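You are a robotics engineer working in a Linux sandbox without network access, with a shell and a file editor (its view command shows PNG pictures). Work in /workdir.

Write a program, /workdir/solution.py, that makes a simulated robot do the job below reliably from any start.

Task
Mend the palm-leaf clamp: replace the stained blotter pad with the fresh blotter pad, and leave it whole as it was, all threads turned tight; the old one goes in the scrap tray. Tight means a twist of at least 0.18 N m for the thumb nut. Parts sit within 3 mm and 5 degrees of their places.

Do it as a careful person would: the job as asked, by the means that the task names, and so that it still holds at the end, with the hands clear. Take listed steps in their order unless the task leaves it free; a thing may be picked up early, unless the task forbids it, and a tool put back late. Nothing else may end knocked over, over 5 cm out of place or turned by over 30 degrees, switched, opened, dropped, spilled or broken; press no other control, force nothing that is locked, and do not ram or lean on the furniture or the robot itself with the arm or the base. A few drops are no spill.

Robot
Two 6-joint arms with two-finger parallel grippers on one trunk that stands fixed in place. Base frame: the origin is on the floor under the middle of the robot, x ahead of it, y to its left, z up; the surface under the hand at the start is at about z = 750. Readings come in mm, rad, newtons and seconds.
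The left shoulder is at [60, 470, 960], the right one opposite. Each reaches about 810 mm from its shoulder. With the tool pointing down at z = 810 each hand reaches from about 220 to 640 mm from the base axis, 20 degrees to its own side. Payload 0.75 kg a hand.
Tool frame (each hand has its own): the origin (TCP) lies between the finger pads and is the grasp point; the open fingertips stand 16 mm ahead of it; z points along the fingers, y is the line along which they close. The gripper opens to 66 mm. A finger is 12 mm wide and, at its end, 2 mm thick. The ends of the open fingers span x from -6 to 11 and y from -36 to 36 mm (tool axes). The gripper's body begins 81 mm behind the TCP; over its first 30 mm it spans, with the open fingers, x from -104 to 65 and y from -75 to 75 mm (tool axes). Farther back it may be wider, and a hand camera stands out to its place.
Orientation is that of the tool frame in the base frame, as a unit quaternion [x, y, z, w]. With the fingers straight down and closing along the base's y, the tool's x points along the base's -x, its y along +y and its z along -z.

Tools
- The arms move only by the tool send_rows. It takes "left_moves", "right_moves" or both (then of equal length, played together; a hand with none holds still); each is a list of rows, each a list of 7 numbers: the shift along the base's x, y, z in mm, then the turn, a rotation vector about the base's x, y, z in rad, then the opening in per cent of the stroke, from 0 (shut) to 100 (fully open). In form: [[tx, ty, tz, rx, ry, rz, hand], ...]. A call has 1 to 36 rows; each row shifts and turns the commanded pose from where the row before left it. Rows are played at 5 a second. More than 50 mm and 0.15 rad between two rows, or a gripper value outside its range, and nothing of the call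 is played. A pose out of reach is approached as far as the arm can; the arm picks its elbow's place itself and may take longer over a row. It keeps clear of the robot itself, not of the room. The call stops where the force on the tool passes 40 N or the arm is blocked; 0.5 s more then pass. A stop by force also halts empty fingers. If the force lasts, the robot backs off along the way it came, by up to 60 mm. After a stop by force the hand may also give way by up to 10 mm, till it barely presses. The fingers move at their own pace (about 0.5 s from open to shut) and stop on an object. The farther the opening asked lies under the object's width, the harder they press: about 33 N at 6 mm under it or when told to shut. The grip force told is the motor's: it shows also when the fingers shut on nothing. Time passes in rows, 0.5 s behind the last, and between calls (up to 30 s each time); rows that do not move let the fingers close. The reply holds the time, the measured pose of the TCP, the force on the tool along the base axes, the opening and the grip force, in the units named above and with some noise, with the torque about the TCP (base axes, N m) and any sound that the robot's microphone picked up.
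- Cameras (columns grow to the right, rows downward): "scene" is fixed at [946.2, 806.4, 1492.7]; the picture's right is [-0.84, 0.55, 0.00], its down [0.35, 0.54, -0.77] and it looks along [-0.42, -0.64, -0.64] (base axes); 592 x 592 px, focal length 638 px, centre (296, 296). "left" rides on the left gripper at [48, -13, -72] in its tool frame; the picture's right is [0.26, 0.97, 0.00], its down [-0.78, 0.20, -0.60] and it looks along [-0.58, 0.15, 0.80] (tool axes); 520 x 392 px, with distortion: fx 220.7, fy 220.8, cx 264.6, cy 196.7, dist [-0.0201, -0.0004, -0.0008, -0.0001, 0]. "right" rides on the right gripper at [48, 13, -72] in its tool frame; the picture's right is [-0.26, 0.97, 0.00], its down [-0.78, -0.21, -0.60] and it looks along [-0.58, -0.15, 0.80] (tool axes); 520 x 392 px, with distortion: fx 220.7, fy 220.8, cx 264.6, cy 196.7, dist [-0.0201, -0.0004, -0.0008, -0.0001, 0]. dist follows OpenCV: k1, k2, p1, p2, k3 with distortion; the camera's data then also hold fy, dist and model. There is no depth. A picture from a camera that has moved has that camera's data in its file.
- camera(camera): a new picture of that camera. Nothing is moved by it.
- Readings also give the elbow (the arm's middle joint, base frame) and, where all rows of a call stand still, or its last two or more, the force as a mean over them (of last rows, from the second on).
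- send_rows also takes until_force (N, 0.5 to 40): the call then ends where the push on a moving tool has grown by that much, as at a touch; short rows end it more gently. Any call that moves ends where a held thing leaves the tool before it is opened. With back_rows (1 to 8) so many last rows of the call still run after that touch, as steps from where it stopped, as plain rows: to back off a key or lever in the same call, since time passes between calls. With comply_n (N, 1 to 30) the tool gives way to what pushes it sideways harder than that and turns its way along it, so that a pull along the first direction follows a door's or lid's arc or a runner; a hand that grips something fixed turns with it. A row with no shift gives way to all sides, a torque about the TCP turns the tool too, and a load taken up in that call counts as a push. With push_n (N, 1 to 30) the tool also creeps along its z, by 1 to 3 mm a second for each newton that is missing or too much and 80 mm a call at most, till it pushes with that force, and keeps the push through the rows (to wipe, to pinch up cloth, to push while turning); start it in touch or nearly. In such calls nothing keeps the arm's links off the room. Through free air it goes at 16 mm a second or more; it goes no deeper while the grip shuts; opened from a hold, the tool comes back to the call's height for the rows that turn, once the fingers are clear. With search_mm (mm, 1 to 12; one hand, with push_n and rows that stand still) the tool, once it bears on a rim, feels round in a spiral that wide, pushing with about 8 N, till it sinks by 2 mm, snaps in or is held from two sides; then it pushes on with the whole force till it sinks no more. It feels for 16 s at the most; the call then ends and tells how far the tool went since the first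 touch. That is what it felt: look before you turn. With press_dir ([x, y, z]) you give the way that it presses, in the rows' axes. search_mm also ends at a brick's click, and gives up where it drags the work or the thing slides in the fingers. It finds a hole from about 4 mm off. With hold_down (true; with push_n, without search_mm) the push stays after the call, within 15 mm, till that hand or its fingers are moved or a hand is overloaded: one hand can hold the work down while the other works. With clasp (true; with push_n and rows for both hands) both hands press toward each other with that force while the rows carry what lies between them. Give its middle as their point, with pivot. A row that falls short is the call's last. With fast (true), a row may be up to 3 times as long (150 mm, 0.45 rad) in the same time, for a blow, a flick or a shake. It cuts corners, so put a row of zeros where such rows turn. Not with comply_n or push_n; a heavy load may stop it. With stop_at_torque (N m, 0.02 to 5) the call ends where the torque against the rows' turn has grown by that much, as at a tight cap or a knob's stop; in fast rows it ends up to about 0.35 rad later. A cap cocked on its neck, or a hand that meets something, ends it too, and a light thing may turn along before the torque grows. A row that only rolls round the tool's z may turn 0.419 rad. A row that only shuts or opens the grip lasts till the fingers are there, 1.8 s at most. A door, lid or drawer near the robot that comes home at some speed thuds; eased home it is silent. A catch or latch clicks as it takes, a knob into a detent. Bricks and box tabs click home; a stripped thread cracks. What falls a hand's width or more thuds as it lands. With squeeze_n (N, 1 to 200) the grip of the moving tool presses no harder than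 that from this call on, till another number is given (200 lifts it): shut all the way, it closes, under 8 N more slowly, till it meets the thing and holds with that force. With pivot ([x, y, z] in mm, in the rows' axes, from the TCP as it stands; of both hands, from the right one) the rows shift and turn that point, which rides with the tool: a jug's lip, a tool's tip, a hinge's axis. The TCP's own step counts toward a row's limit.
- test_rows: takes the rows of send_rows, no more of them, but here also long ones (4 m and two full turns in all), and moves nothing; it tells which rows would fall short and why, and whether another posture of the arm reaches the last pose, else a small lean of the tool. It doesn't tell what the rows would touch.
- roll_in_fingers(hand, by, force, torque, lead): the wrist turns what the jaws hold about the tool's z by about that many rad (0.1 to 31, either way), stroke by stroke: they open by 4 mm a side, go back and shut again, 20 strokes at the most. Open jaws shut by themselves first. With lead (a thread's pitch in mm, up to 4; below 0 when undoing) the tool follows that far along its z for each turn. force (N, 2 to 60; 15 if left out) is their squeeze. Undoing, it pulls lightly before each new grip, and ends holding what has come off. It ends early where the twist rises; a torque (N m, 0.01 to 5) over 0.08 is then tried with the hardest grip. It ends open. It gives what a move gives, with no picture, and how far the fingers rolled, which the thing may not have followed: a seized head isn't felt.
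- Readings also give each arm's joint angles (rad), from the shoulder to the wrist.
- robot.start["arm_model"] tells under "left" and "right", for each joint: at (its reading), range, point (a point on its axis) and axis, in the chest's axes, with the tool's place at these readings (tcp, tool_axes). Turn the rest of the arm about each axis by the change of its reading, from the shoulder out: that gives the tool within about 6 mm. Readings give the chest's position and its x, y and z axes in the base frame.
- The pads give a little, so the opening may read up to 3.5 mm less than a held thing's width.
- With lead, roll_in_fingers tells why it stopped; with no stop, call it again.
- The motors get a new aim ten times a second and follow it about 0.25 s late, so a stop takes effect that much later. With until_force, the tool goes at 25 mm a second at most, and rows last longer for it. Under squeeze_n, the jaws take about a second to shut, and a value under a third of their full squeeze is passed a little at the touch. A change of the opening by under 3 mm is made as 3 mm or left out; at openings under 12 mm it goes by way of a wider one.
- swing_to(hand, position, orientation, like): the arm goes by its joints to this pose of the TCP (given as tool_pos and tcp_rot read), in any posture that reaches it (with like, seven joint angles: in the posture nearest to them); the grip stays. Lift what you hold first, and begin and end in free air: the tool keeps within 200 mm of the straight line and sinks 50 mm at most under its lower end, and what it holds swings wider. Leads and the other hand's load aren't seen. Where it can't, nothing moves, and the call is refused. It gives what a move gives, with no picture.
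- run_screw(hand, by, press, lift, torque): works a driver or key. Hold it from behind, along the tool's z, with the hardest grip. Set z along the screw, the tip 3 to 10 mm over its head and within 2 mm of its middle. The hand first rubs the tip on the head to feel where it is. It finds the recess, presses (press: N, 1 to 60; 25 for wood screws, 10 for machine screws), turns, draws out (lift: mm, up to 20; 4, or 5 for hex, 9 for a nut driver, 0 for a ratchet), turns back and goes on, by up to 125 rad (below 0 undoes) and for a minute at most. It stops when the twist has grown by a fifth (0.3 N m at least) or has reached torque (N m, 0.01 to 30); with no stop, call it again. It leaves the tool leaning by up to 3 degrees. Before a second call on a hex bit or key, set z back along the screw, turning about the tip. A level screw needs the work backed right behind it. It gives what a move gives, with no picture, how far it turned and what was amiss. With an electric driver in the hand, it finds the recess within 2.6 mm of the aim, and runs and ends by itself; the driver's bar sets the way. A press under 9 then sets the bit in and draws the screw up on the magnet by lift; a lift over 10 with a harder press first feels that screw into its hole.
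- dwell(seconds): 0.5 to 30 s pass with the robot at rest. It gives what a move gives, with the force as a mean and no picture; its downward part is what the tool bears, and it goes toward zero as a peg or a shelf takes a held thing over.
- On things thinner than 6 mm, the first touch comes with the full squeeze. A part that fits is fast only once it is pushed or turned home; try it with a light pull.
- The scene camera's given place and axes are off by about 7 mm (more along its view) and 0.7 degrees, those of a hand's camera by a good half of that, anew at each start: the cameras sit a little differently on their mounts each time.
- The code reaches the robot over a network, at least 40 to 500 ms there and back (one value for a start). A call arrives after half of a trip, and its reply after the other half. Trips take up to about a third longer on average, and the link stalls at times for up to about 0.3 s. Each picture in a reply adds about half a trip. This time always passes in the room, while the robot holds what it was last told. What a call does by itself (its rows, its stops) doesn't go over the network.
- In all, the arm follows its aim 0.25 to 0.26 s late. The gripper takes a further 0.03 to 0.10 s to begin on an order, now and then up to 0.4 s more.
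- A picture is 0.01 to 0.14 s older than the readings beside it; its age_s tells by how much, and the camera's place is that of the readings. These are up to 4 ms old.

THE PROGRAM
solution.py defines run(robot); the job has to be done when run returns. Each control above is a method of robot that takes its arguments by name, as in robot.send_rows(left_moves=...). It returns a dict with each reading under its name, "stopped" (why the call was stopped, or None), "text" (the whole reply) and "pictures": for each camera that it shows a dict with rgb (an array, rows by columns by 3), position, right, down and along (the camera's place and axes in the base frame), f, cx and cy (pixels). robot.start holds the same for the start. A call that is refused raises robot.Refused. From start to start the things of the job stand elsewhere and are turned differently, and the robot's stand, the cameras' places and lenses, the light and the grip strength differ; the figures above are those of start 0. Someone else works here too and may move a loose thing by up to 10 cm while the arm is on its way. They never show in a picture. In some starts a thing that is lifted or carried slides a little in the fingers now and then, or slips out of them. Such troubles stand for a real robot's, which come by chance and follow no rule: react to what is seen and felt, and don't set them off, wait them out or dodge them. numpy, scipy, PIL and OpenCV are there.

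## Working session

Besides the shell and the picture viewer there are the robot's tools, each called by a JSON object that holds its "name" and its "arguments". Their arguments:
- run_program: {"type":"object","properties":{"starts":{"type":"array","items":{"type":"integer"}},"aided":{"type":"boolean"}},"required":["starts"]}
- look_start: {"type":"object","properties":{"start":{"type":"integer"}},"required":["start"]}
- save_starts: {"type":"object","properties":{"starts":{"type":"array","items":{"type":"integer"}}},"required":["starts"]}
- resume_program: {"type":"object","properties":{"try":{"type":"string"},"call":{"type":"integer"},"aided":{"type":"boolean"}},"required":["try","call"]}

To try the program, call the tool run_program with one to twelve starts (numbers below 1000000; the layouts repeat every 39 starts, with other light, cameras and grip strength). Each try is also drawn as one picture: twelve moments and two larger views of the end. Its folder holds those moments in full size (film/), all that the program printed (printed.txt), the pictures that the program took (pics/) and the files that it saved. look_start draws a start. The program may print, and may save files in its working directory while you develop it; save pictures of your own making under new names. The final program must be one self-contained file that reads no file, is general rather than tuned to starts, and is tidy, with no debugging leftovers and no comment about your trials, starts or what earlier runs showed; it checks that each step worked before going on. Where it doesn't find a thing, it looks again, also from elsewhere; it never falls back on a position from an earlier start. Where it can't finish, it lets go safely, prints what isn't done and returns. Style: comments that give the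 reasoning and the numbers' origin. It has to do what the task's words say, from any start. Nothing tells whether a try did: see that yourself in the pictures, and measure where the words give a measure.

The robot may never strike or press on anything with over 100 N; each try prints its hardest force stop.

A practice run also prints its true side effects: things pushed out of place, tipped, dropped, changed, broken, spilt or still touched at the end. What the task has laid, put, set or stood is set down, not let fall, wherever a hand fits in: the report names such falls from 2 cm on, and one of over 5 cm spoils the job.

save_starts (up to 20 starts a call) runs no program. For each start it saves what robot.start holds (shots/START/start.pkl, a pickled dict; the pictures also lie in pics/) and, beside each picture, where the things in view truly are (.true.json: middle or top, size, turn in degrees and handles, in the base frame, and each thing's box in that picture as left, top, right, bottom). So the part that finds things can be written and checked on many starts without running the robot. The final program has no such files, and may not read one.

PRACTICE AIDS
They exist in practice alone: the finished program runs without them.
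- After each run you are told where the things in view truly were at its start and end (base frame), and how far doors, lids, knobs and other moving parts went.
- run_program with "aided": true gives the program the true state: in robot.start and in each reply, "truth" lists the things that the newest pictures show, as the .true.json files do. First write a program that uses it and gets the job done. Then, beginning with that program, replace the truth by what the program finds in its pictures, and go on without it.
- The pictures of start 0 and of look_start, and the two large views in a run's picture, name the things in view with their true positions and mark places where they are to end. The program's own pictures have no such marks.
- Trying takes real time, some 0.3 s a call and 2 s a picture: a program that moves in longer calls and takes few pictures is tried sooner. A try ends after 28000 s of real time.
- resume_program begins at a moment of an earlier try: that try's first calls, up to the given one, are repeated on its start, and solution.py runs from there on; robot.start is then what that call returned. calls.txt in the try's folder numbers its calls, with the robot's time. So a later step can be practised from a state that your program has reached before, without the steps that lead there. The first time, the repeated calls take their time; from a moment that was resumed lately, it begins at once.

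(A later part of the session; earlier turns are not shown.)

{"name": "run_program", "arguments": {"starts": [78,79,88,90,80,92,108,128,100,107,83,94], "aided": true}}

```text
start 78: the program ran to its end; ended at 1440 s after 769 calls; force stops 0; side effects: none; picture: runs/036_start78/film.png
truly, at the start (base frame, mm): blotter pad middle [410.0, 65.0, 770.0], turned -90.0 degrees; dark leaf bundle middle [410.0, 65.0, 781.0], turned -90.0 degrees; fresh blotter pad middle [494.0, -174.0, 755.0], turned -91.0 degrees; pale leaf bundle middle [410.0, 65.0, 804.0], turned -90.0 degrees; blotter pad middle [410.0, 65.0, 816.0], turned -90.0 degrees; clamp board middle [410.0, 65.0, 829.0], turned -90.0 degrees; thumb nut middle [410.0, 130.0, 845.0], turned -90.0 degrees; thumb nut middle [410.0, 0.0, 845.0], turned -90.0 degrees; stained blotter pad middle [410.0, 65.0, 793.0], turned -90.0 degrees; scrap top [380.0, -275.0, 754.0], turned -90.0 degrees; clamp bed middle [410.0, 65.0, 797.0], turned -90.0 degrees; scrap tray middle [380.0, -275.0, 761.0], turned -90.0 degrees; fanned book middle [680.0, -12.0, 853.0], turned -71.0 degrees; leaflet middle [428.0, 453.0, 883.0], turned -91.0 degrees; toppled book middle [718.0, 175.0, 765.0], turned -174.0 degrees
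truly, at the end (base frame, mm): blotter pad middle [408.0, 67.0, 770.0], turned -90.0 degrees; dark leaf bundle middle [408.0, 67.0, 781.0], turned -90.0 degrees; fresh blotter pad middle [408.0, 67.0, 793.0], turned -90.0 degrees; pale leaf bundle middle [408.0, 67.0, 804.0], turned -90.0 degrees; blotter pad middle [408.0, 66.0, 816.0], turned -90.0 degrees; clamp board middle [408.0, 68.0, 829.0], turned -90.0 degrees; thumb nut middle [409.0, 132.0, 845.0], turned 137.0 degrees; thumb nut middle [409.0, 2.0, 845.0], turned 150.0 degrees; stained blotter pad middle [379.0, -280.0, 759.0], turned -90.0 degrees; scrap top [380.0, -275.0, 754.0], turned -90.0 degrees; leaflet middle [428.0, 453.0, 883.0], turned -91.0 degrees; scrap tray middle [380.0, -275.0, 761.0], turned -90.0 degrees; clamp bed middle [409.0, 67.0, 797.0], turned -90.0 degrees
END 1439.8

start 79: the program ran to its end; ended at 1511 s after 856 calls; force stops 0; side effects: none; picture: runs/036_start79/film.png
truly, at the start (base frame, mm): blotter pad middle [460.0, 115.0, 770.0], turned -90.0 degrees; dark leaf bundle middle [460.0, 115.0, 781.0], turned -90.0 degrees; fresh blotter pad middle [580.0, -292.0, 755.0], turned 85.0 degrees; pale leaf bundle middle [460.0, 115.0, 804.0], turned -90.0 degrees; blotter pad middle [460.0, 115.0, 816.0], turned -90.0 degrees; clamp board middle [460.0, 115.0, 829.0], turned -90.0 degrees; thumb nut middle [460.0, 180.0, 845.0], turned -90.0 degrees; thumb nut middle [460.0, 50.0, 845.0], turned -90.0 degrees; stained blotter pad middle [460.0, 115.0, 793.0], turned -90.0 degrees; scrap top [430.0, -225.0, 754.0], turned -90.0 degrees; scrap tray middle [430.0, -225.0, 761.0], turned -90.0 degrees; clamp bed middle [460.0, 115.0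, 797.0], turned -90.0 degrees; leaflet middle [468.0, 500.0, 883.0], turned -96.0 degrees
truly, at the end (base frame, mm): blotter pad middle [456.0, 116.0, 770.0], turned -92.0 degrees; dark leaf bundle middle [456.0, 116.0, 781.0], turned -92.0 degrees; fresh blotter pad middle [456.0, 116.0, 793.0], turned 88.0 degrees; pale leaf bundle middle [456.0, 116.0, 804.0], turned -92.0 degrees; blotter pad middle [456.0, 116.0, 816.0], turned -92.0 degrees; clamp board middle [455.0, 116.0, 829.0], turned -92.0 degrees; thumb nut middle [459.0, 182.0, 845.0], turned 140.0 degrees; thumb nut middle [455.0, 52.0, 845.0], turned 161.0 degrees; stained blotter pad middle [433.0, -223.0, 759.0], turned -90.0 degrees; scrap top [430.0, -225.0, 754.0], turned -90.0 degrees; leaflet middle [468.0, 500.0, 883.0], turned -96.0 degrees; scrap tray middle [430.0, -225.0, 761.0], turned -90.0 degrees; clamp bed middle [457.0, 117.0, 797.0], turned -92.0 degrees
#459 the left row 1 (left hand): the held thing left the tool; the commanded pose is now t
END 1511.0

start 88: the program ran to its end; ended at 415 s after 279 calls; force stops 0; side effects: none; picture: runs/036_start88/film.png
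truly, at the start (base frame, mm): blotter pad middle [410.0, 115.0, 770.0], turned -90.0 degrees; dark leaf bundle middle [410.0, 115.0, 781.0], turned -90.0 degrees; fresh blotter pad middle [508.0, -231.0, 755.0], turned -78.0 degrees; pale leaf bundle middle [410.0, 115.0, 804.0], turned -90.0 degrees; blotter pad middle [410.0, 115.0, 816.0], turned -90.0 degrees; clamp board middle [410.0, 115.0, 829.0], turned -90.0 degrees; thumb nut middle [410.0, 180.0, 845.0], turned -90.0 degrees; thumb nut middle [410.0, 50.0, 845.0], turned -90.0 degrees; stained blotter pad middle [410.0, 115.0, 793.0], turned -90.0 degrees; scrap top [380.0, -225.0, 754.0], turned -90.0 degrees; clamp bed middle [410.0, 115.0, 797.0], turned -90.0 degrees; scrap tray middle [380.0, -225.0, 761.0], turned -90.0 degrees
truly, at the end (base frame, mm): blotter pad middle [410.0, 116.0, 770.0], turned -90.0 degrees; dark leaf bundle middle [410.0, 116.0, 781.0], turned -90.0 degrees; fresh blotter pad middle [508.0, -231.0, 755.0], turned -78.0 degrees; pale leaf bundle middle [410.0, 116.0, 804.0], turned -90.0 degrees; blotter pad middle [410.0, 116.0, 816.0], turned -90.0 degrees; clamp board middle [410.0, 116.0, 829.0], turned -90.0 degrees; thumb nut middle [300.0, -31.0, 758.0], turned 173.0 degrees; thumb nut middle [268.0, 115.0, 758.0], turned -23.0 degrees; stained blotter pad middle [410.0, 116.0, 793.0], turned -90.0 degrees; scrap top [380.0, -225.0, 754.0], turned -90.0 degrees; clamp bed middle [410.0, 116.0, 797.0], turned -90.0 degrees; scrap tray middle [380.0, -225.0, 761.0], turned -90.0 degrees; leaflet middle [408.0, 509.0, 883.0], turned -99.0 degrees; fanned book middle [680.0, 38.0, 853.0], turned -71.0 degrees
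#194 the left row 11 (left hand): the held thing left the tool; the commanded pose is now 
#221 the fingers don't come to rest beside the right nut.
#244 the fingers don't come to rest beside the right nut.
or / 4, colour, (24, 12, 6, 4), True)[0]
        ~~~^^^^^^^^^^^^^^^^^^^^^^^^^^^^^^^^^^^^^^^^^^^^^^^^^^^^^^^^^^^^^^^^^^^^^^^^
  File "solution.py", line 500, in fit
    shape = shape_from(eye)
  File "solution.py", line 292, in outline
    hull = points[cv2.convexHull((rays[:, :2] / rays[:, 2:]).astype("f4") * 1e3, returnPoints=False)[:, 0]]
                  ~~~~~~~~~~~~~~~~~~~~~~~~~~~~~~~~~~~~~~~~~~~~~~~~~~~~~~~~~~~~~~~~~~~~~~~~~~~~~~~~~~^^^^^^
TypeError: 'NoneType' object is not subscriptable

END 409.7

start 90: the program ran to its end; ended at 1188 s after 713 calls; force stops 0; side effects: none; picture: runs/036_start90/film.png
truly, at the start (base frame, mm): blotter pad middle [410.0, 15.0, 770.0], turned -90.0 degrees; dark leaf bundle middle [410.0, 15.0, 781.0], turned -90.0 degrees; fresh blotter pad middle [525.0, -304.0, 755.0], turned -93.0 degrees; pale leaf bundle middle [410.0, 15.0, 804.0], turned -90.0 degrees; blotter pad middle [410.0, 15.0, 816.0], turned -90.0 degrees; clamp board middle [410.0, 15.0, 829.0], turned -90.0 degrees; thumb nut middle [410.0, 80.0, 845.0], turned -90.0 degrees; thumb nut middle [410.0, -50.0, 845.0], turned -90.0 degrees; stained blotter pad middle [410.0, 15.0, 793.0], turned -90.0 degrees; scrap top [380.0, -325.0, 754.0], turned -90.0 degrees; clamp bed middle [410.0, 15.0, 797.0], turned -90.0 degrees; scrap tray middle [380.0, -325.0, 761.0], turned -90.0 degrees; leaflet middle [428.0, 412.0, 883.0], turned -94.0 degrees; fanned book middle [680.0, -62.0, 853.0], turned -71.0 degrees; toppled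 book middle [718.0, 125.0, 765.0], turned -174.0 degrees
truly, at the end (base frame, mm): blotter pad middle [409.0, 13.0, 770.0], turned -91.0 degrees; dark leaf bundle middle [409.0, 13.0, 781.0], turned -91.0 degrees; fresh blotter pad middle [409.0, 13.0, 793.0], turned -90.0 degrees; pale leaf bundle middle [408.0, 12.0, 804.0], turned -90.0 degrees; blotter pad middle [409.0, 12.0, 816.0], turned -90.0 degrees; clamp board middle [408.0, 13.0, 829.0], turned -91.0 degrees; thumb nut middle [410.0, 78.0, 845.0], turned 131.0 degrees; thumb nut middle [409.0, -52.0, 845.0], turned -2.0 degrees; stained blotter pad middle [379.0, -328.0, 759.0], turned -90.0 degrees; scrap top [380.0, -325.0, 754.0], turned -90.0 degrees; leaflet middle [428.0, 412.0, 883.0], turned -94.0 degrees; scrap tray middle [380.0, -325.0, 761.0], turned -90.0 degrees; clamp bed middle [409.0, 13.0, 797.0], turned -90.0 degrees
#330 the left row 7 (left hand): the held thing left the tool; the commanded pose is now t
END 1187.8

start 80: the program ran to its end; ended at 1479 s after 738 calls; force stops 0; side effects: none; picture: runs/036_start80/film.png
truly, at the start (base frame, mm): blotter pad middle [510.0, 115.0, 770.0], turned -90.0 degrees; dark leaf bundle middle [510.0, 115.0, 781.0], turned -90.0 degrees; fresh blotter pad middle [583.0, -257.0, 755.0], turned -87.0 degrees; pale leaf bundle middle [510.0, 115.0, 804.0], turned -90.0 degrees; blotter pad middle [510.0, 115.0, 816.0], turned -90.0 degrees; clamp board middle [510.0, 115.0, 829.0], turned -90.0 degrees; thumb nut middle [510.0, 180.0, 845.0], turned -90.0 degrees; thumb nut middle [510.0, 50.0, 845.0], turned -90.0 degrees; stained blotter pad middle [510.0, 115.0, 793.0], turned -90.0 degrees;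 scrap top [480.0, -225.0, 754.0], turned -90.0 degrees; scrap tray middle [480.0, -225.0, 761.0], turned -90.0 degrees; leaflet middle [521.0, 508.0, 883.0], turned -95.0 degrees; clamp bed middle [510.0, 115.0, 797.0], turned -90.0 degrees
truly, at the end (base frame, mm): blotter pad middle [507.0, 116.0, 770.0], turned -90.0 degrees; dark leaf bundle middle [507.0, 116.0, 781.0], turned -90.0 degrees; fresh blotter pad middle [507.0, 116.0, 793.0], turned -90.0 degrees; pale leaf bundle middle [509.0, 115.0, 804.0], turned -90.0 degrees; blotter pad middle [507.0, 117.0, 816.0], turned -90.0 degrees; clamp board middle [507.0, 116.0, 829.0], turned -90.0 degrees; thumb nut middle [508.0, 181.0, 845.0], turned 142.0 degrees; thumb nut middle [508.0, 51.0, 845.0], turned 113.0 degrees; stained blotter pad middle [479.0, -229.0, 759.0], turned -90.0 degrees; scrap top [480.0, -225.0, 754.0], turned -90.0 degrees; scrap tray middle [480.0, -225.0, 761.0], turned -90.0 degrees; leaflet middle [521.0, 508.0, 883.0], turned -95.0 degrees; clamp bed middle [508.0, 116.0, 797.0], turned -90.0 degrees
END 1479.1

start 92: the program ran to its end; ended at 1487 s after 874 calls; force stops 0; side effects: none; picture: runs/036_start92/film.png
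truly, at the start (base frame, mm): blotter pad middle [460.0, 65.0, 770.0], turned -90.0 degrees; dark leaf bundle middle [460.0, 65.0, 781.0], turned -90.0 degrees; fresh blotter pad middle [547.0, -206.0, 755.0], turned -93.0 degrees; pale leaf bundle middle [460.0, 65.0, 804.0], turned -90.0 degrees; blotter pad middle [460.0, 65.0, 816.0], turned -90.0 degrees; clamp board middle [460.0, 65.0, 829.0], turned -90.0 degrees; thumb nut middle [460.0, 130.0, 845.0], turned -90.0 degrees; thumb nut middle [460.0, 0.0, 845.0], turned -90.0 degrees; stained blotter pad middle [460.0, 65.0, 793.0], turned -90.0 degrees; scrap top [430.0, -275.0, 754.0], turned -90.0 degrees; clamp bed middle [460.0, 65.0, 797.0], turned -90.0 degrees; scrap tray middle [430.0, -275.0, 761.0], turned -90.0 degrees; leaflet middle [488.0, 445.0, 883.0], turned -88.0 degrees; fanned book middle [730.0, -12.0, 853.0], turned -71.0 degrees
truly, at the end (base frame, mm): blotter pad middle [458.0, 67.0, 770.0], turned -90.0 degrees; dark leaf bundle middle [458.0, 67.0, 781.0], turned -90.0 degrees; fresh blotter pad middle [458.0, 68.0, 793.0], turned -90.0 degrees; pale leaf bundle middle [459.0, 67.0, 804.0], turned -91.0 degrees; blotter pad middle [458.0, 68.0, 816.0], turned -90.0 degrees; clamp board middle [458.0, 67.0, 829.0], turned -91.0 degrees; thumb nut middle [460.0, 132.0, 845.0], turned 128.0 degrees; thumb nut middle [459.0, 2.0, 845.0], turned 157.0 degrees; stained blotter pad middle [430.0, -272.0, 759.0], turned -90.0 degrees; scrap top [430.0, -275.0, 754.0], turned -90.0 degrees; leaflet middle [488.0, 445.0, 883.0], turned -88.0 degrees; scrap tray middle [430.0, -275.0, 761.0], turned -90.0 degrees; clamp bed middle [459.0, 67.0, 797.0], turned -90.0 degrees
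#728 the fingers don't come to rest beside the right nut.
END 1486.9

start 108: the program ran to its end; ended at 1666 s after 748 calls; force stops 0; side effects: none; picture: runs/036_start108/film.png
truly, at the start (base frame, mm): blotter pad middle [410.0, 165.0, 770.0], turned -90.0 degrees; dark leaf bundle middle [410.0, 165.0, 781.0], turned -90.0 degrees; fresh blotter pad middle [514.0, -30.0, 755.0], turned -82.0 degrees; pale leaf bundle middle [410.0, 165.0, 804.0], turned -90.0 degrees; blotter pad middle [410.0, 165.0, 816.0], turned -90.0 degrees; clamp board middle [410.0, 165.0, 829.0], turned -90.0 degrees; thumb nut middle [410.0, 230.0, 845.0], turned -90.0 degrees; thumb nut middle [410.0, 100.0, 845.0], turned -90.0 degrees; stained blotter pad middle [410.0, 165.0, 793.0], turned -90.0 degrees; scrap top [380.0, -175.0, 754.0], turned -90.0 degrees; scrap tray middle [380.0, -175.0, 761.0], turned -90.0 degrees; clamp bed middle [410.0, 165.0, 797.0], turned -90.0 degrees; fanned book middle [680.0, 88.0, 853.0], turned -71.0 degrees; leaflet middle [426.0, 553.0, 883.0], turned -83.0 degrees; fanned book middle [710.0, -252.0, 865.0], turned -53.0 degrees
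truly, at the end (base frame, mm): blotter pad middle [410.0, 166.0, 770.0], turned -90.0 degrees; dark leaf bundle middle [410.0, 166.0, 781.0], turned -90.0 degrees; fresh blotter pad middle [245.0, -101.0, 755.0], turned -90.0 degrees; pale leaf bundle middle [260.0, 254.0, 782.0], turned -90.0 degrees; blotter pad middle [260.0, 254.0, 771.0], turned -90.0 degrees; clamp board middle [260.0, 253.0, 758.0], turned -90.0 degrees; thumb nut middle [260.0, 105.0, 758.0], turned 161.0 degrees; thumb nut middle [260.0, 72.0, 758.0], turned 157.0 degrees; stained blotter pad middle [380.0, -187.0, 759.0], turned -90.0 degrees; scrap top [380.0, -175.0, 754.0], turned -90.0 degrees; scrap tray middle [380.0, -175.0, 761.0], turned -90.0 degrees; leaflet middle [426.0, 553.0, 883.0], turned -83.0 degrees; clamp bed middle [410.0, 166.0, 797.0], turned -90.0 degrees
#322 the left hand can't get round the fresh pad.
#374 the left hand can't get round the fresh pad.
#429 the left hand can't get round the fresh pad.
#484 the left hand can't get round the fresh pad.
#535 the left hand can't get round the fresh pad.
#584 the left hand can't get round the fresh pad.
#624 the left hand can't get round the fresh pad.
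#664 the left hand can't get round the fresh pad.
#704 the left hand can't get round the fresh pad.
#744 the left hand can't get round the fresh pad.
#744 Giving up: 10 tries weren't enough.  Not done: put the fresh pad on; put the pale bun
END 1665.6

start 128: the program ran to its end; ended at 861 s after 401 calls; force stops 0; side effects: none; picture: runs/036_start128/film.png
truly, at the start (base frame, mm): blotter pad middle [510.0, 165.0, 770.0], turned -90.0 degrees; dark leaf bundle middle [510.0, 165.0, 781.0], turned -90.0 degrees; fresh blotter pad middle [614.0, -194.0, 755.0], turned -84.0 degrees; pale leaf bundle middle [510.0, 165.0, 804.0], turned -90.0 degrees; blotter pad middle [510.0, 165.0, 816.0], turned -90.0 degrees; clamp board middle [510.0, 165.0, 829.0], turned -90.0 degrees; thumb nut middle [510.0, 230.0, 845.0], turned -90.0 degrees; thumb nut middle [510.0, 100.0, 845.0], turned -90.0 degrees; stained blotter pad middle [510.0, 165.0, 793.0], turned -90.0 degrees; scrap top [480.0, -175.0, 754.0], turned -90.0 degrees; scrap tray middle [480.0, -175.0, 761.0], turned -90.0 degrees; clamp bed middle [510.0, 165.0, 797.0], turned -90.0 degrees; leaflet middle [523.0, 546.0, 883.0], turned -92.0 degrees
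truly, at the end (base frame, mm): blotter pad middle [509.0, 165.0, 770.0], turned -90.0 degrees; dark leaf bundle middle [509.0, 165.0, 781.0], turned -90.0 degrees; fresh blotter pad middle [601.0, -198.0, 755.0], turned -84.0 degrees; pale leaf bundle middle [335.0, 293.0, 782.0], turned -90.0 degrees; blotter pad middle [336.0, 293.0, 771.0], turned -90.0 degrees; clamp board middle [337.0, 293.0, 758.0], turned -89.0 degrees; thumb nut middle [338.0, 105.0, 758.0], turned 158.0 degrees; stained blotter pad middle [483.0, -177.0, 759.0], turned -90.0 degrees; scrap top [480.0, -175.0, 754.0], turned -90.0 degrees; scrap tray middle [480.0, -175.0, 761.0], turned -90.0 degrees; fanned book middle [810.0, -252.0, 865.0], turned -53.0 degrees; fanned book middle [868.0, -314.0, 863.0], turned 145.0 degrees; fanned book middle [920.0, -120.0, 855.0], turned -32.0 degrees; loose leaf middle [781.0, -467.0, 750.0], its own corners [[688.0, -470.0, 750.0], [755.0, -556.0, 750.0], [873.0, -464.0, 750.0], [806.0, -377.0, 750.0]], 100% lying open; fanned book middle [780.0, 88.0, 853.0], turned -71.0 degrees; clamp bed middle [510.0, 165.0, 797.0], turned -90.0 degrees
late
    self.pull_clear(arm, plate, lead)
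    ~~~~~~~~~~~~~~~^^^^^^^^^^^^^^^^^^
  File "solution.py", line 2035, in g
    r=f(self,*a,**k)
  File "solution.py", line 1511, in pull_clear
    self.find_again(plate)
    ~~~~~~~~~~~~~~~^^^^^^^
  File "solution.py", line 2037, in g
    if name=='find_again': _d('   TRUTH',[(t['name'],t['centre'],t['yaw'],t['tilt']) for t in _S['truth'] or [] if 'centre' in t])
                                                                 ~^^^^^^^
KeyError: 'yaw'

END 860.1

start 100: the program ran to its end; ended at 1215 s after 782 calls; force stops 0; side effects: none; picture: runs/036_start100/film.png
truly, at the start (base frame, mm): blotter pad middle [410.0, -35.0, 770.0], turned -90.0 degrees; dark leaf bundle middle [410.0, -35.0, 781.0], turned -90.0 degrees; fresh blotter pad middle [544.0, -368.0, 755.0], turned -90.0 degrees; pale leaf bundle middle [410.0, -35.0, 804.0], turned -90.0 degrees; blotter pad middle [410.0, -35.0, 816.0], turned -90.0 degrees; clamp board middle [410.0, -35.0, 829.0], turned -90.0 degrees; thumb nut middle [410.0, 30.0, 845.0], turned -90.0 degrees; thumb nut middle [410.0, -100.0, 845.0], turned -90.0 degrees; stained blotter pad middle [410.0, -35.0, 793.0], turned -90.0 degrees; scrap top [380.0, -375.0, 754.0], turned -90.0 degrees; clamp bed middle [410.0, -35.0, 797.0], turned -90.0 degrees; scrap tray middle [380.0, -375.0, 761.0], turned -90.0 degrees; fanned book middle [680.0, -112.0, 853.0], turned -71.0 degrees; leaflet middle [425.0, 357.0, 883.0], turned -85.0 degrees; fanned book middle [710.0, -452.0, 865.0], turned -53.0 degrees; toppled book middle [718.0, 75.0, 765.0], turned -174.0 degrees
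truly, at the end (base frame, mm): blotter pad middle [402.0, -36.0, 770.0], turned -93.0 degrees; dark leaf bundle middle [402.0, -36.0, 781.0], turned -93.0 degrees; fresh blotter pad middle [402.0, -34.0, 793.0], turned -92.0 degrees; pale leaf bundle middle [401.0, -34.0, 804.0], turned -93.0 degrees; blotter pad middle [401.0, -36.0, 816.0], turned -93.0 degrees; clamp board middle [401.0, -35.0, 829.0], turned -92.0 degrees; thumb nut middle [405.0, 30.0, 845.0], turned 127.0 degrees; thumb nut middle [400.0, -100.0, 845.0], turned 162.0 degrees; stained blotter pad middle [379.0, -376.0, 759.0], turned -90.0 degrees; scrap top [380.0, -375.0, 754.0], turned -90.0 degrees; leaflet middle [425.0, 357.0, 883.0], turned -85.0 degrees; scrap tray middle [380.0, -375.0, 761.0], turned -90.0 degrees; clamp bed middle [402.0, -35.0, 797.0], turned -93.0 degrees
#41 the left hand doesn't get where it is sent.
#285 the right row 8 (right hand): the held thing left the tool; the commanded pose is now
#479 the left row 7 (left hand): the held thing left the tool; the commanded pose is now t
END 1215.4

start 107: the program ran to its end; ended at 1049 s after 647 calls; force stops 0; side effects: none; picture: runs/036_start107/film.png
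truly, at the start (base frame, mm): blotter pad middle [460.0, 165.0, 770.0], turned -90.0 degrees; dark leaf bundle middle [460.0, 165.0, 781.0], turned -90.0 degrees; fresh blotter pad middle [560.0, -289.0, 755.0], turned 99.0 degrees; pale leaf bundle middle [460.0, 165.0, 804.0], turned -90.0 degrees; blotter pad middle [460.0, 165.0, 816.0], turned -90.0 degrees; clamp board middle [460.0, 165.0, 829.0], turned -90.0 degrees; thumb nut middle [460.0, 230.0, 845.0], turned -90.0 degrees; thumb nut middle [460.0, 100.0, 845.0], turned -90.0 degrees; stained blotter pad middle [460.0, 165.0, 793.0], turned -90.0 degrees; scrap top [430.0, -175.0, 754.0], turned -90.0 degrees; clamp bed middle [460.0, 165.0, 797.0], turned -90.0 degrees; scrap tray middle [430.0, -175.0, 761.0], turned -90.0 degrees; leaflet middle [462.0, 562.0, 883.0], turned -83.0 degrees
truly, at the end (base frame, mm): blotter pad middle [459.0, 165.0, 770.0], turned -90.0 degrees; dark leaf bundle middle [459.0, 165.0, 781.0], turned -90.0 degrees; fresh blotter pad middle [459.0, 165.0, 793.0], turned 90.0 degrees; pale leaf bundle middle [458.0, 165.0, 804.0], turned -90.0 degrees; blotter pad middle [459.0, 164.0, 816.0], turned -90.0 degrees; clamp board middle [459.0, 164.0, 829.0], turned -90.0 degrees; thumb nut middle [460.0, 230.0, 845.0], turned -18.0 degrees; thumb nut middle [459.0, 100.0, 845.0], turned 128.0 degrees; stained blotter pad middle [431.0, -182.0, 759.0], turned -90.0 degrees; scrap top [430.0, -175.0, 754.0], turned -90.0 degrees; scrap tray middle [430.0, -175.0, 761.0], turned -90.0 degrees; leaflet middle [462.0, 562.0, 883.0], turned -83.0 degrees; clamp bed middle [459.0, 165.0, 797.0], turned -90.0 degrees
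END 1048.5

start 83: the program ran to its end; ended at 1492 s after 798 calls; force stops 0; side effects: none; picture: runs/036_start83/film.png
truly, at the start (base frame, mm): blotter pad middle [410.0, 65.0, 770.0], turned -90.0 degrees; dark leaf bundle middle [410.0, 65.0, 781.0], turned -90.0 degrees; fresh blotter pad middle [530.0, -248.0, 755.0], turned 91.0 degrees; pale leaf bundle middle [410.0, 65.0, 804.0], turned -90.0 degrees; blotter pad middle [410.0, 65.0, 816.0], turned -90.0 degrees; clamp board middle [410.0, 65.0, 829.0], turned -90.0 degrees; thumb nut middle [410.0, 130.0, 845.0], turned -90.0 degrees; thumb nut middle [410.0, 0.0, 845.0], turned -90.0 degrees; stained blotter pad middle [410.0, 65.0, 793.0], turned -90.0 degrees; scrap top [380.0, -275.0, 754.0], turned -90.0 degrees; clamp bed middle [410.0, 65.0, 797.0], turned -90.0 degrees; scrap tray middle [380.0, -275.0, 761.0], turned -90.0 degrees; fanned book middle [680.0, -12.0, 853.0], turned -71.0 degrees; leaflet middle [405.0, 469.0, 883.0], turned -89.0 degrees
truly, at the end (base frame, mm): blotter pad middle [410.0, 64.0, 770.0], turned -90.0 degrees; dark leaf bundle middle [410.0, 64.0, 781.0], turned -90.0 degrees; fresh blotter pad middle [411.0, 63.0, 793.0], turned 90.0 degrees; pale leaf bundle middle [410.0, 63.0, 804.0], turned -90.0 degrees; blotter pad middle [410.0, 63.0, 816.0], turned -90.0 degrees; clamp board middle [411.0, 63.0, 829.0], turned -90.0 degrees; thumb nut middle [410.0, 129.0, 845.0], turned 146.0 degrees; thumb nut middle [410.0, -1.0, 845.0], turned 166.0 degrees; stained blotter pad middle [381.0, -277.0, 759.0], turned -90.0 degrees; scrap top [380.0, -275.0, 754.0], turned -90.0 degrees; leaflet middle [405.0, 469.0, 883.0],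 turned -89.0 degrees; scrap tray middle [380.0, -275.0, 761.0], turned -90.0 degrees; clamp bed middle [410.0, 64.0, 797.0], turned -90.0 degrees
END 1491.8

start 94: the program ran to its end; ended at 1121 s after 607 calls; force stops 0; side effects: none; picture: runs/036_start94/film.png
truly, at the start (base frame, mm): blotter pad middle [410.0, 15.0, 770.0], turned -90.0 degrees; dark leaf bundle middle [410.0, 15.0, 781.0], turned -90.0 degrees; fresh blotter pad middle [527.0, -382.0, 755.0], turned -93.0 degrees; pale leaf bundle middle [410.0, 15.0, 804.0], turned -90.0 degrees; blotter pad middle [410.0, 15.0, 816.0], turned -90.0 degrees; clamp board middle [410.0, 15.0, 829.0], turned -90.0 degrees; thumb nut middle [410.0, 80.0, 845.0], turned -90.0 degrees; thumb nut middle [410.0, -50.0, 845.0], turned -90.0 degrees; stained blotter pad middle [410.0, 15.0, 793.0], turned -90.0 degrees; scrap top [394.0, -337.0, 754.0], turned 89.0 degrees; clamp bed middle [410.0, 15.0, 797.0], turned -90.0 degrees; scrap tray middle [394.0, -337.0, 761.0], turned 89.0 degrees; fanned book middle [680.0, -62.0, 853.0], turned -71.0 degrees; leaflet middle [426.0, 403.0, 883.0], turned -94.0 degrees
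truly, at the end (base frame, mm): blotter pad middle [408.0, 16.0, 770.0], turned -90.0 degrees; dark leaf bundle middle [408.0, 16.0, 781.0], turned -90.0 degrees; fresh blotter pad middle [409.0, 15.0, 793.0], turned -90.0 degrees; pale leaf bundle middle [408.0, 15.0, 804.0], turned -90.0 degrees; blotter pad middle [408.0, 15.0, 816.0], turned -90.0 degrees; clamp board middle [408.0, 15.0, 829.0], turned -90.0 degrees; thumb nut middle [410.0, 81.0, 845.0], turned 132.0 degrees; thumb nut middle [409.0, -49.0, 845.0], turned 157.0 degrees; stained blotter pad middle [395.0, -335.0, 759.0], turned -91.0 degrees; scrap top [394.0, -337.0, 754.0], turned 89.0 degrees; leaflet middle [426.0, 403.0, 883.0], turned -94.0 degrees; scrap tray middle [394.0, -337.0, 761.0], turned 89.0 degrees; clamp bed middle [409.0, 16.0, 797.0], turned -90.0 degrees
END 1121.1
```

```bash
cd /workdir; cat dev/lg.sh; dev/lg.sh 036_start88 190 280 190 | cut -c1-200
```

```text
#!/bin/bash
# lg.sh RUN FROM TO [width]: the log between two calls, shortened
awk -v a=$2 -v b=$3 '{ if (match($0,/#[0-9]+/)) n=substr($0,RSTART+1,RLENGTH-1)+0; if (n>=a && n<=b) print }' /workdir/runs/$1/dbg.txt | sed -E 's/\[(\([^]]{0,24}\))[^]]{20,}\]/[\1..]/; s/ err \[.*//; s/  +/ /g; s/\[ /[/g; s/TRUTH.*/TRUTH/' | grep -av -E ' (recover|empty_hands|look_round) \[\]' | cut -c1-${4:-150}
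 #190 move* l [409. 48. 870.] miss [-0.1 0.7 -1.4] [0.2 0.1 -0.2] F [0.6, 1.2, -5.2] r 558
 #191 move* l [409. 48. 871.] miss [-0.4 0.1 0. ] [-0.1 0. -0.2] F [8.9, -10.7, -2.1] r 558
 pull True [-0.4 0.1 5. ] grip 26.2
 #192 move* l [409. 48. 886.] miss [-1.1 0.6 -2.6] [0.1 0.3 0.1] F [0.8, -0.4, -5.9] r 561
 #193 hold right nut [(1.0, 0)] OK gap 25.1 moved [0.2 -0.2 -0.3] [0. -0.1 0. ] at [407.8 48.6 867.5] tilt [0.3 -0. ] true [408.0, 51.0, 868.0] -113.0 0
#193 t=271.8 set_down ['left']
 STOP 194 stopped in row 11 (left hand): the held thing left the tool; the commanded pose is now the
 SOUND 194 heard: thud
 #194 move l [300. 0. 801.] miss [50.5 23.3 80.4] [0.1 0.1 43.2] F [-4.7, 7.9, -1.1] r 528
!!! #194 Trying again: the left arm was stopped (stopped in row 11 (left hand): the held thing left the tool; the commanded pose is now the measured one).
 #197 move l [351. 22. 942.] miss [2.8 -3.9 11.4] [-1.3 -0.8 -0.4] F [-1.1, 0.3, -5.6] r 562
#197 t=279.5 find_again ['right nut']
 #198 see l right nut askew [(0.99, 0), (0.99, 0)] OK [255.8 1.9 766. ] 44.2 true [257.0, 8.0, 758.0] -9.0 180
 #199 see l left nut [(1.0, 0)] OK [299.8 -34. 753.6] 0.5 true [300.0, -31.0, 758.0] 173.0 0
 TRUTH
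#199 t=279.5 stand_up ['right nut']
#199 t=279.5 take_nut ['left', 'right nut']
 #200 move l [354. 19. 963.] miss [2.1 -3.3 11.6] [-1. -0.7 -0.1] F [0.8, -0.8, -4.1] r 569
 #202 move l [255. -1. 821.] miss [-0.4 -1.4 1.5] [-0.7 -0. 0. ] F [1.0, -2.7, 3.2] r 567
 #203 see l right nut askew [(0.94, 0)] OK [255.5 3.9 766.1] 44.3 true [257.0, 8.0, 758.0] -9.0 180
 #204 down l [255. 1. 776.] miss [-0.5 0.1 2.1] [-0.1 0. -0.1] F [-4.2, 14.0, 1.7] r 563
 #205 down l [255. 1. 776.] miss [0.8 -0.5 -1.3] [-0.2 0.1 0. ] F [0.6, 0.4, 0.0] r 563
 #206 see l right nut askew [(1.0, 0)] OK [255.1 4. 766.2] 44.3 true [257.0, 8.0, 758.0] -9.0 180
 #207 down l [255. 0. 770.] miss [-0.8 0.3 2.9] [0.2 0.4 -0. ] F [-5.2, 11.8, 1.4] r 563
 #208 see l right nut askew [(1.0, 0)] OK [255. 4.1 766.2] 44.3 true [257.0, 8.0, 758.0] -9.0 180
 #209 down l [255. 0. 770.] miss [-0.1 -1.5 3.1] [-0.1 -0.1 0.3] F [-1.0, 1.5, -0.2] r 563
 #210 see l right nut askew [(0.94, 0)] OK [254.9 4.3 766.6] 44.2 true [257.0, 8.0, 758.0] -9.0 180
 #211 down l [254. 0. 770.] miss [0.4 0. 3.2] [0. 0.1 -0. ] F [-4.0, 10.9, 0.9] r 563
 #212 see l right nut askew [(0.97, 0)] OK [255. 4. 766.2] 44.3 true [257.0, 8.0, 758.0] -9.0 180
 #213 down l [255. 0. 770.] miss [1.7 -1.1 2.2] [-0.2 -0.3 -0. ] F [2.3, -9.5, 0.2] r 563
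 #214 see l right nut askew [(0.99, 0)] OK [254.6 4.5 766.3] 44.3 true [257.0, 8.0, 758.0] -9.0 180
 #215 down l [254. 1. 770.] miss [1.8 -0.5 4.8] [-0. -0.1 0.2] F [-4.4, 14.5, 2.0] r 563
 #216 see l right nut askew [(0.95, 0)] OK [255. 4.2 766.2] 44.2 true [257.0, 8.0, 758.0] -9.0 180
 #217 down l [255. 0. 770.] miss [1.1 0.4 4.3] [0.1 -0.1 -0.2] F [-4.0, 13.5, 1.5] r 563
 #218 see l right nut askew [(0.99, 0)] OK [255.3 4. 765.3] 44.2 true [257.0, 8.0, 758.0] -9.0 180
 #219 down l [255. -0. 769.] miss [1.7 0.3 5.6] [-0.2 -0.1 -0.1] F [-4.9, 11.9, 1.1] r 563
 #220 see l right nut askew [(0.96, 0)] OK [254.6 3.8 766.2] 44.4 true [257.0, 8.0, 758.0] -9.0 180
 #221 down l [255. 0. 771.] miss [1.2 -0.6 3.9] [-0. -0.1 0. ] F [-1.2, 3.2, -0.2] r 563
!!! #221 Trying again: the fingers don't come to rest beside the right nut.
 #224 move l [256. -1. 834.] miss [1.1 -1.4 -1.6] [0.2 0. -0.1] F [0.2, -0.3, -5.7] r 568
#224 t=323.5 stand_up ['right nut']
#224 t=323.5 take_nut ['left', 'right nut']
 #225 move l [255. 0. 822.] miss [0.8 -1.8 0.8] [-0.5 -0.2 -0.1] F [1.2, -3.2, 3.8] r 565
 #226 see l right nut askew [(0.98, 0)] OK [255.1 3.9 765.9] 44.4 true [257.0, 8.0, 758.0] -9.0 180
 #227 down l [255. 1. 776.] miss [1.1 0.1 2.8] [-0. -0.1 -0. ] F [-3.0, 7.9, 0.9] r 563
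 #228 down l [255. 1. 776.] miss [-0.3 -1.4 -0.9] [-0.2 -0.2 -0.2] F [0.8, -2.0, -0.2] r 563
 #229 see l right nut askew [(0.97, 0)] OK [254.5 3.8 766.2] 44.4 true [257.0, 8.0, 758.0] -9.0 180
 #230 down l [255. 0. 771.] miss [-0.4 0.2 3.6] [0.1 0.2 -0. ] F [-3.9, 13.0, 1.8] r 563
 #231 see l right nut askew [(0.94, 0)] OK [254.9 3.8 766. ] 44.4 true [257.0, 8.0, 758.0] -9.0 180
 #232 down l [255. 0. 770.] miss [1.8 -0.2 5. ] [-0. -0.1 0.2] F [-1.9, 4.6, 1.6] r 563
 #233 see l right nut askew [(0.99, 0)] OK [254.5 3.7 765.9] 44.4 true [257.0, 8.0, 758.0] -9.0 180
 #234 down l [255. 0. 770.] miss [1.4 -0.5 2.6] [-0.4 0. -0.3] F [-2.1, 4.7, 0.0] r 563
 #235 see l right nut askew [(0.96, 0)] OK [254.5 4. 766.1] 44.4 true [257.0, 8.0, 758.0] -9.0 180
 #236 down l [255. 1. 770.] miss [0.8 0.1 3.9] [0. -0.1 -0.1] F [-1.5, 3.2, 1.0] r 563
 #237 see l right nut askew [(0.94, 0)] OK [254.6 3.5 766.5] 44.4 true [257.0, 8.0, 758.0] -9.0 180
 #238 down l [255. 0. 771.] miss [1.3 -0.2 2.8] [-0.1 -0.3 0.1] F [-0.4, 4.2, 0.7] r 563
 #239 see l right nut askew [(0.95, 0)] OK [254.6 3.5 766.2] 44.4 true [257.0, 8.0, 758.0] -9.0 180
 #240 down l [255. 0. 770.] miss [1.1 -0.1 3.7] [-0. -0.1 0. ] F [1.1, -1.0, 0.4] r 563
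 #241 see l right nut askew [(0.95, 0)] OK [254.6 4.1 766.3] 44.4 true [257.0, 8.0, 758.0] -9.0 180
 #242 down l [255. 1. 771.] miss [1.5 -0.3 4.7] [-0.1 -0.2 0. ] F [-4.8, 14.7, 0.9] r 563
 #243 see l right nut askew [(1.0, 0)] OK [254.5 3.5 766.3] 44.4 true [257.0, 8.0, 758.0] -9.0 180
 #244 down l [255. 0. 771.] miss [0.2 -0.1 4.5] [0. -0.1 0.1] F [-3.3, 10.4, 1.2] r 563
!!! #244 Trying again: the fingers don't come to rest beside the right nut.
 #247 move l [255. 0. 835.] miss [1.6 -2.3 0.1] [0.1 0.1 -0.4] F [0.2, -0.5, -4.9] r 567
#247 t=358.1 stand_up ['right nut']
#247 t=358.1 take_nut ['left', 'right nut']
 #248 move l [255. 0. 822.] miss [1.9 -4.2 0.1] [-0.1 0. -0.4] F [0.0, -0.6, 3.5] r 565
 #249 see l right nut askew [(0.96, 0)] OK [255.2 4.1 766.7] 44.5 true [257.0, 8.0, 758.0] -9.0 180
 #250 down l [255. 1. 777.] miss [1.4 -1.8 1.1] [-0.6 -0.2 0.1] F [-0.4, 3.4, -0.8] r 563
 #251 down l [255. 1. 777.] miss [0.2 0.2 -0.1] [0.4 0. -0. ] F [-2.1, 3.9, -0.7] r 563
 #252 see l right nut askew [(0.91, 0)] OK [255.3 3.7 765.8] 44.5 true [257.0, 8.0, 758.0] -9.0 180
 #253 down l [255. -0. 770.] miss [0.5 -0.6 5.8] [-0. -0.1 -0. ] F [-4.1, 13.8, 1.9] r 564
 #254 see l right nut askew [(0.91, 0)] OK [255.1 4.2 765.8] 44.5 true [257.0, 8.0, 758.0] -9.0 180
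 #255 down l [255. 0. 770.] miss [1.9 0. 4.1] [-0.5 -0.1 0. ] F [-1.2, 5.1, 0.1] r 563
 #256 see l right nut askew [(0.93, 0)] OK [254.4 3.9 766.5] 44.6 true [257.0, 8.0, 758.0] -9.0 180
 #257 down l [255. 1. 771.] miss [0.6 0.5 3.2] [-0.1 0. -0.4] F [-3.8, 12.8, 0.8] r 563
 #258 see l right nut askew [(0.97, 0)] OK [254.8 3.9 765.7] 44.5 true [257.0, 8.0, 758.0] -9.0 180
 #259 down l [255. 0. 770.] miss [1.7 -0.6 3.7] [-0.1 -0.3 -0.1] F [-3.7, 11.4, 1.0] r 563
 #260 see l right nut askew [(0.98, 0)] OK [254.7 4.1 766.4] 44.5 true [257.0, 8.0, 758.0] -9.0 180
 #261 down l [255. 0. 770.] miss [-0.5 0.5 1.6] [0. -0.1 0. ] F [-3.2, 9.3, -0.6] r 563
 #262 see l right nut askew [(0.98, 0)] OK [254.9 4. 766. ] 44.4 true [257.0, 8.0, 758.0] -9.0 180
 #263 grip right nut gap 25.1 force 32.9 moved [0.1 -0.2 0.3]
 #264 move* l [255. 1. 808.] miss [1.9 -3.4 3.3] [-0.2 -0.1 -0.3] F [0.8, -4.0, -5.2] r 564
 #265 hold right nut [(1.0, 0)] OK gap 25.1 moved [-1.4 2. 0.6] [-0.1 0.1 -0. ] at [256.9 -2.3 796.2] tilt [-0.1 -2.6] true [258.0, 1.0, 797.0] -20.0 179
#265 t=383.8 set_down ['left']
 #266 move l [270. 128. 800.] miss [2.3 6.8 7.2] [3.2 0.9 1.9] F [0.4, -2.3, 3.4] r 289
 #267 hold right nut [(0.96, 0)] OK gap 25.1 moved [0. -0.3 0.5] [-0.3 -0. 0. ] at [272.4 121.9 798.9] tilt [1.2 -50.8] true [273.0, 128.0, 799.0] -8.0 120
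 #268 down l [270. 128. 785.] miss [-1.7 10.7 5.6] [3.2 1.8 2. ] F [-0.4, 0.5, -2.8] r 292
 #269 down l [270. 128. 785.] miss [0.1 6.6 6.4] [2.6 1.5 1.9] F [-1.3, 2.5, -0.5] r 292
 #270 down l [270. 128. 785.] miss [1.1 6.2 4.9] [2.4 1.8 2. ] F [-1.7, 0.8, -0.3] r 292
 #271 down l [270. 128. 785.] miss [-0.2 5. 4.1] [2.1 1.8 1.9] F [2.3, 0.3, -1.3] r 292
 #272 down l [270. 128. 785.] miss [1.2 5.3 3.7] [2. 1.9 1.9] F [-0.3, 1.0, -2.5] r 292
 #273 down* l [270. 128. 772.] miss [-0.4 4.2 2.1] [2. 1.9 2. ] F [0.8, 0.3, -2.1] r 294
 #276 move l [269. 137. 820.] miss [1.3 4.1 4.9] [2. 1.8 1.9] F [-0.2, -0.3, -5.0] r 291
 #278 see l right nut askew [(0.95, 6), (0.95, 0)] OK [266.3 110.4 765.5] 26.1 true [268.0, 115.0, 758.0] -23.0 180
Traceback (most recent call last):
 File "solution.py", line 2077, in run
 try: _run(_Rob(robot))
 ~~~~^^^^^^^^^^^^^
 File "solution.py", line 2055, in _run
 if _CK is None: return orig(robot)
 ~~~~^^^^^^^
 File "solution.py", line 1949, in run
 Job(robot).work()
 ~~~~~~~~~~~~~~~^^
 File "solution.py", line 1941, in work
 self.attempt(*self.steps[0][1:])
 ~~~~~~~~~~~~^^^^^^^^^^^^^^^^^^^^
 File "solution.py", line 2044, in attempt
 _d(f"=== #{_S['n']} t={_S.get('t')} STEP",self.steps[0][0]); _pk.dump((self,_S['n'],False),open(f"ck_{_S['n']}.pkl",'wb')); _att(self,step,*things)
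 ~~~~^^^^^^^^^^^^^^^^^^^
 File "solution.py", line 1933, in attempt
 return step(*things)
 File "solution.py", line 1788, in take_nut_off
 self.stand_up(nut)
 ~~~~~~~~~~~~~^^^^^
 File "solution.py", line 2035, in g
 r=f(self,*a,**k)
 File "solution.py", line 1726, in stand_up
 if arm.locate(nut, 30) and stood and nut.pose[2, 2] > 0.95:
 ~~~~~~~~~~^^^^^^^^^
 File "solution.py", line 1988, in locate
 ok=_locate(self,thing,radius,turn,still,view,around)
 File "solution.py", line 1057, in locate
 x, information, score = match(view, thing, place, x, prior, expected)
 ~~~~~^^^^^^^^^^^^^^^^^^^^^^^^^^^^^^^^^^^^^^^^
 File "solution.py", line 1984, in match
 r=_match(view,thing,place,x,prior,expected); _S['match'].append((round(float(r[2]),2),int(r[0]@prior@r[0]))); return r
 File "solution.py", line 538, in match
 x = fit(view, thing.outline, place, x, prior / 4, colour, (24, 12, 6, 4), True)[0]
 ~~~^^^^^^^^^^^^^^^^^^^^^^^^^^^^^^^^^^^^^^^^^^^^^^^^^^^^^^^^^^^^^^^^^^^^^^^^
 File "solution.py", line 500, in fit
 shape = shape_from(eye)
 File "solution.py", line 292, in outline
 hull = points[cv2.convexHull((rays[:, :2] / rays[:, 2:]).astype("f4") * 1e3, returnPoints=False)[:, 0]]
 ~~~~~~~~~~~~~~~~~~~~~~~~~~~~~~~~~~~~~~~~~~~~~~~~~~~~~~~~~~~~~~~~~~~~~~~~~~~~~~~~~~^^^^^^
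TypeError: 'NoneType' object is not subscriptable

END 409.7 30.307601253
```

```bash
cd /workdir && awk '{print $5,$7}' /tmp/t7.txt | sort | uniq -c; grep 'new B' /tmp/t7.txt | head -20
```

```text
     36 - -
      2 - X
      4 - g
      2 B -
     19 B B
      2 B g
     87 X X
      2 g B
    227 g g
030_start71 255 right_nut old B new B raw 0.94 r 15.0 t 3.6
030_start71 256 right_nut old B new B raw 0.93 r 30 t 3.7
030_start71 260 right_nut old B new B raw 0.98 r 15.0 t 0.1
030_start71 274 right_nut old B new B raw 0.93 r 15.0 t 3.7
030_start71 275 right_nut old B new B raw 0.93 r 30 t 3.8
030_start71 277 right_nut old B new B raw 0.95 r 15.0 t 0.1
030_start71 282 right_nut old B new B raw 1.0 r 15.0 t 0.1
030_start71 284 right_nut old B new B raw 1.0 r 15.0 t 0.1
030_start71 286 right_nut old B new B raw 1.0 r 15.0 t 0.1
030_start76 112 left_nut old B new B raw 1.0 r 130 t 5.4
030_start89 122 left_nut old g new B raw 0.94 r 130 t 5.3
030_start89 907 right_nut old B new B raw 0.98 r 15.0 t 3.6
030_start89 920 right_nut old B new B raw 1.0 r 15.0 t 0.1
030_start89 921 right_nut old g new B raw 1.0 r 30 t 5.3
030_start89 942 right_nut old B new B raw 0.99 r 15.0 t 0.1
035_start44 304 right_nut old B new B raw 0.99 r 250 t 5.9
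035_start44 308 right_nut old B new B raw 0.95 r 130 t 5.7
035_start46 257 right_nut old B new B raw 1.0 r 130 t 5.5
035_start47 263 right_nut old B new B raw 1.0 r 130 t 4.7
035_start55 118 left_nut old B new B raw 1.0 r 130 t 5.5
```

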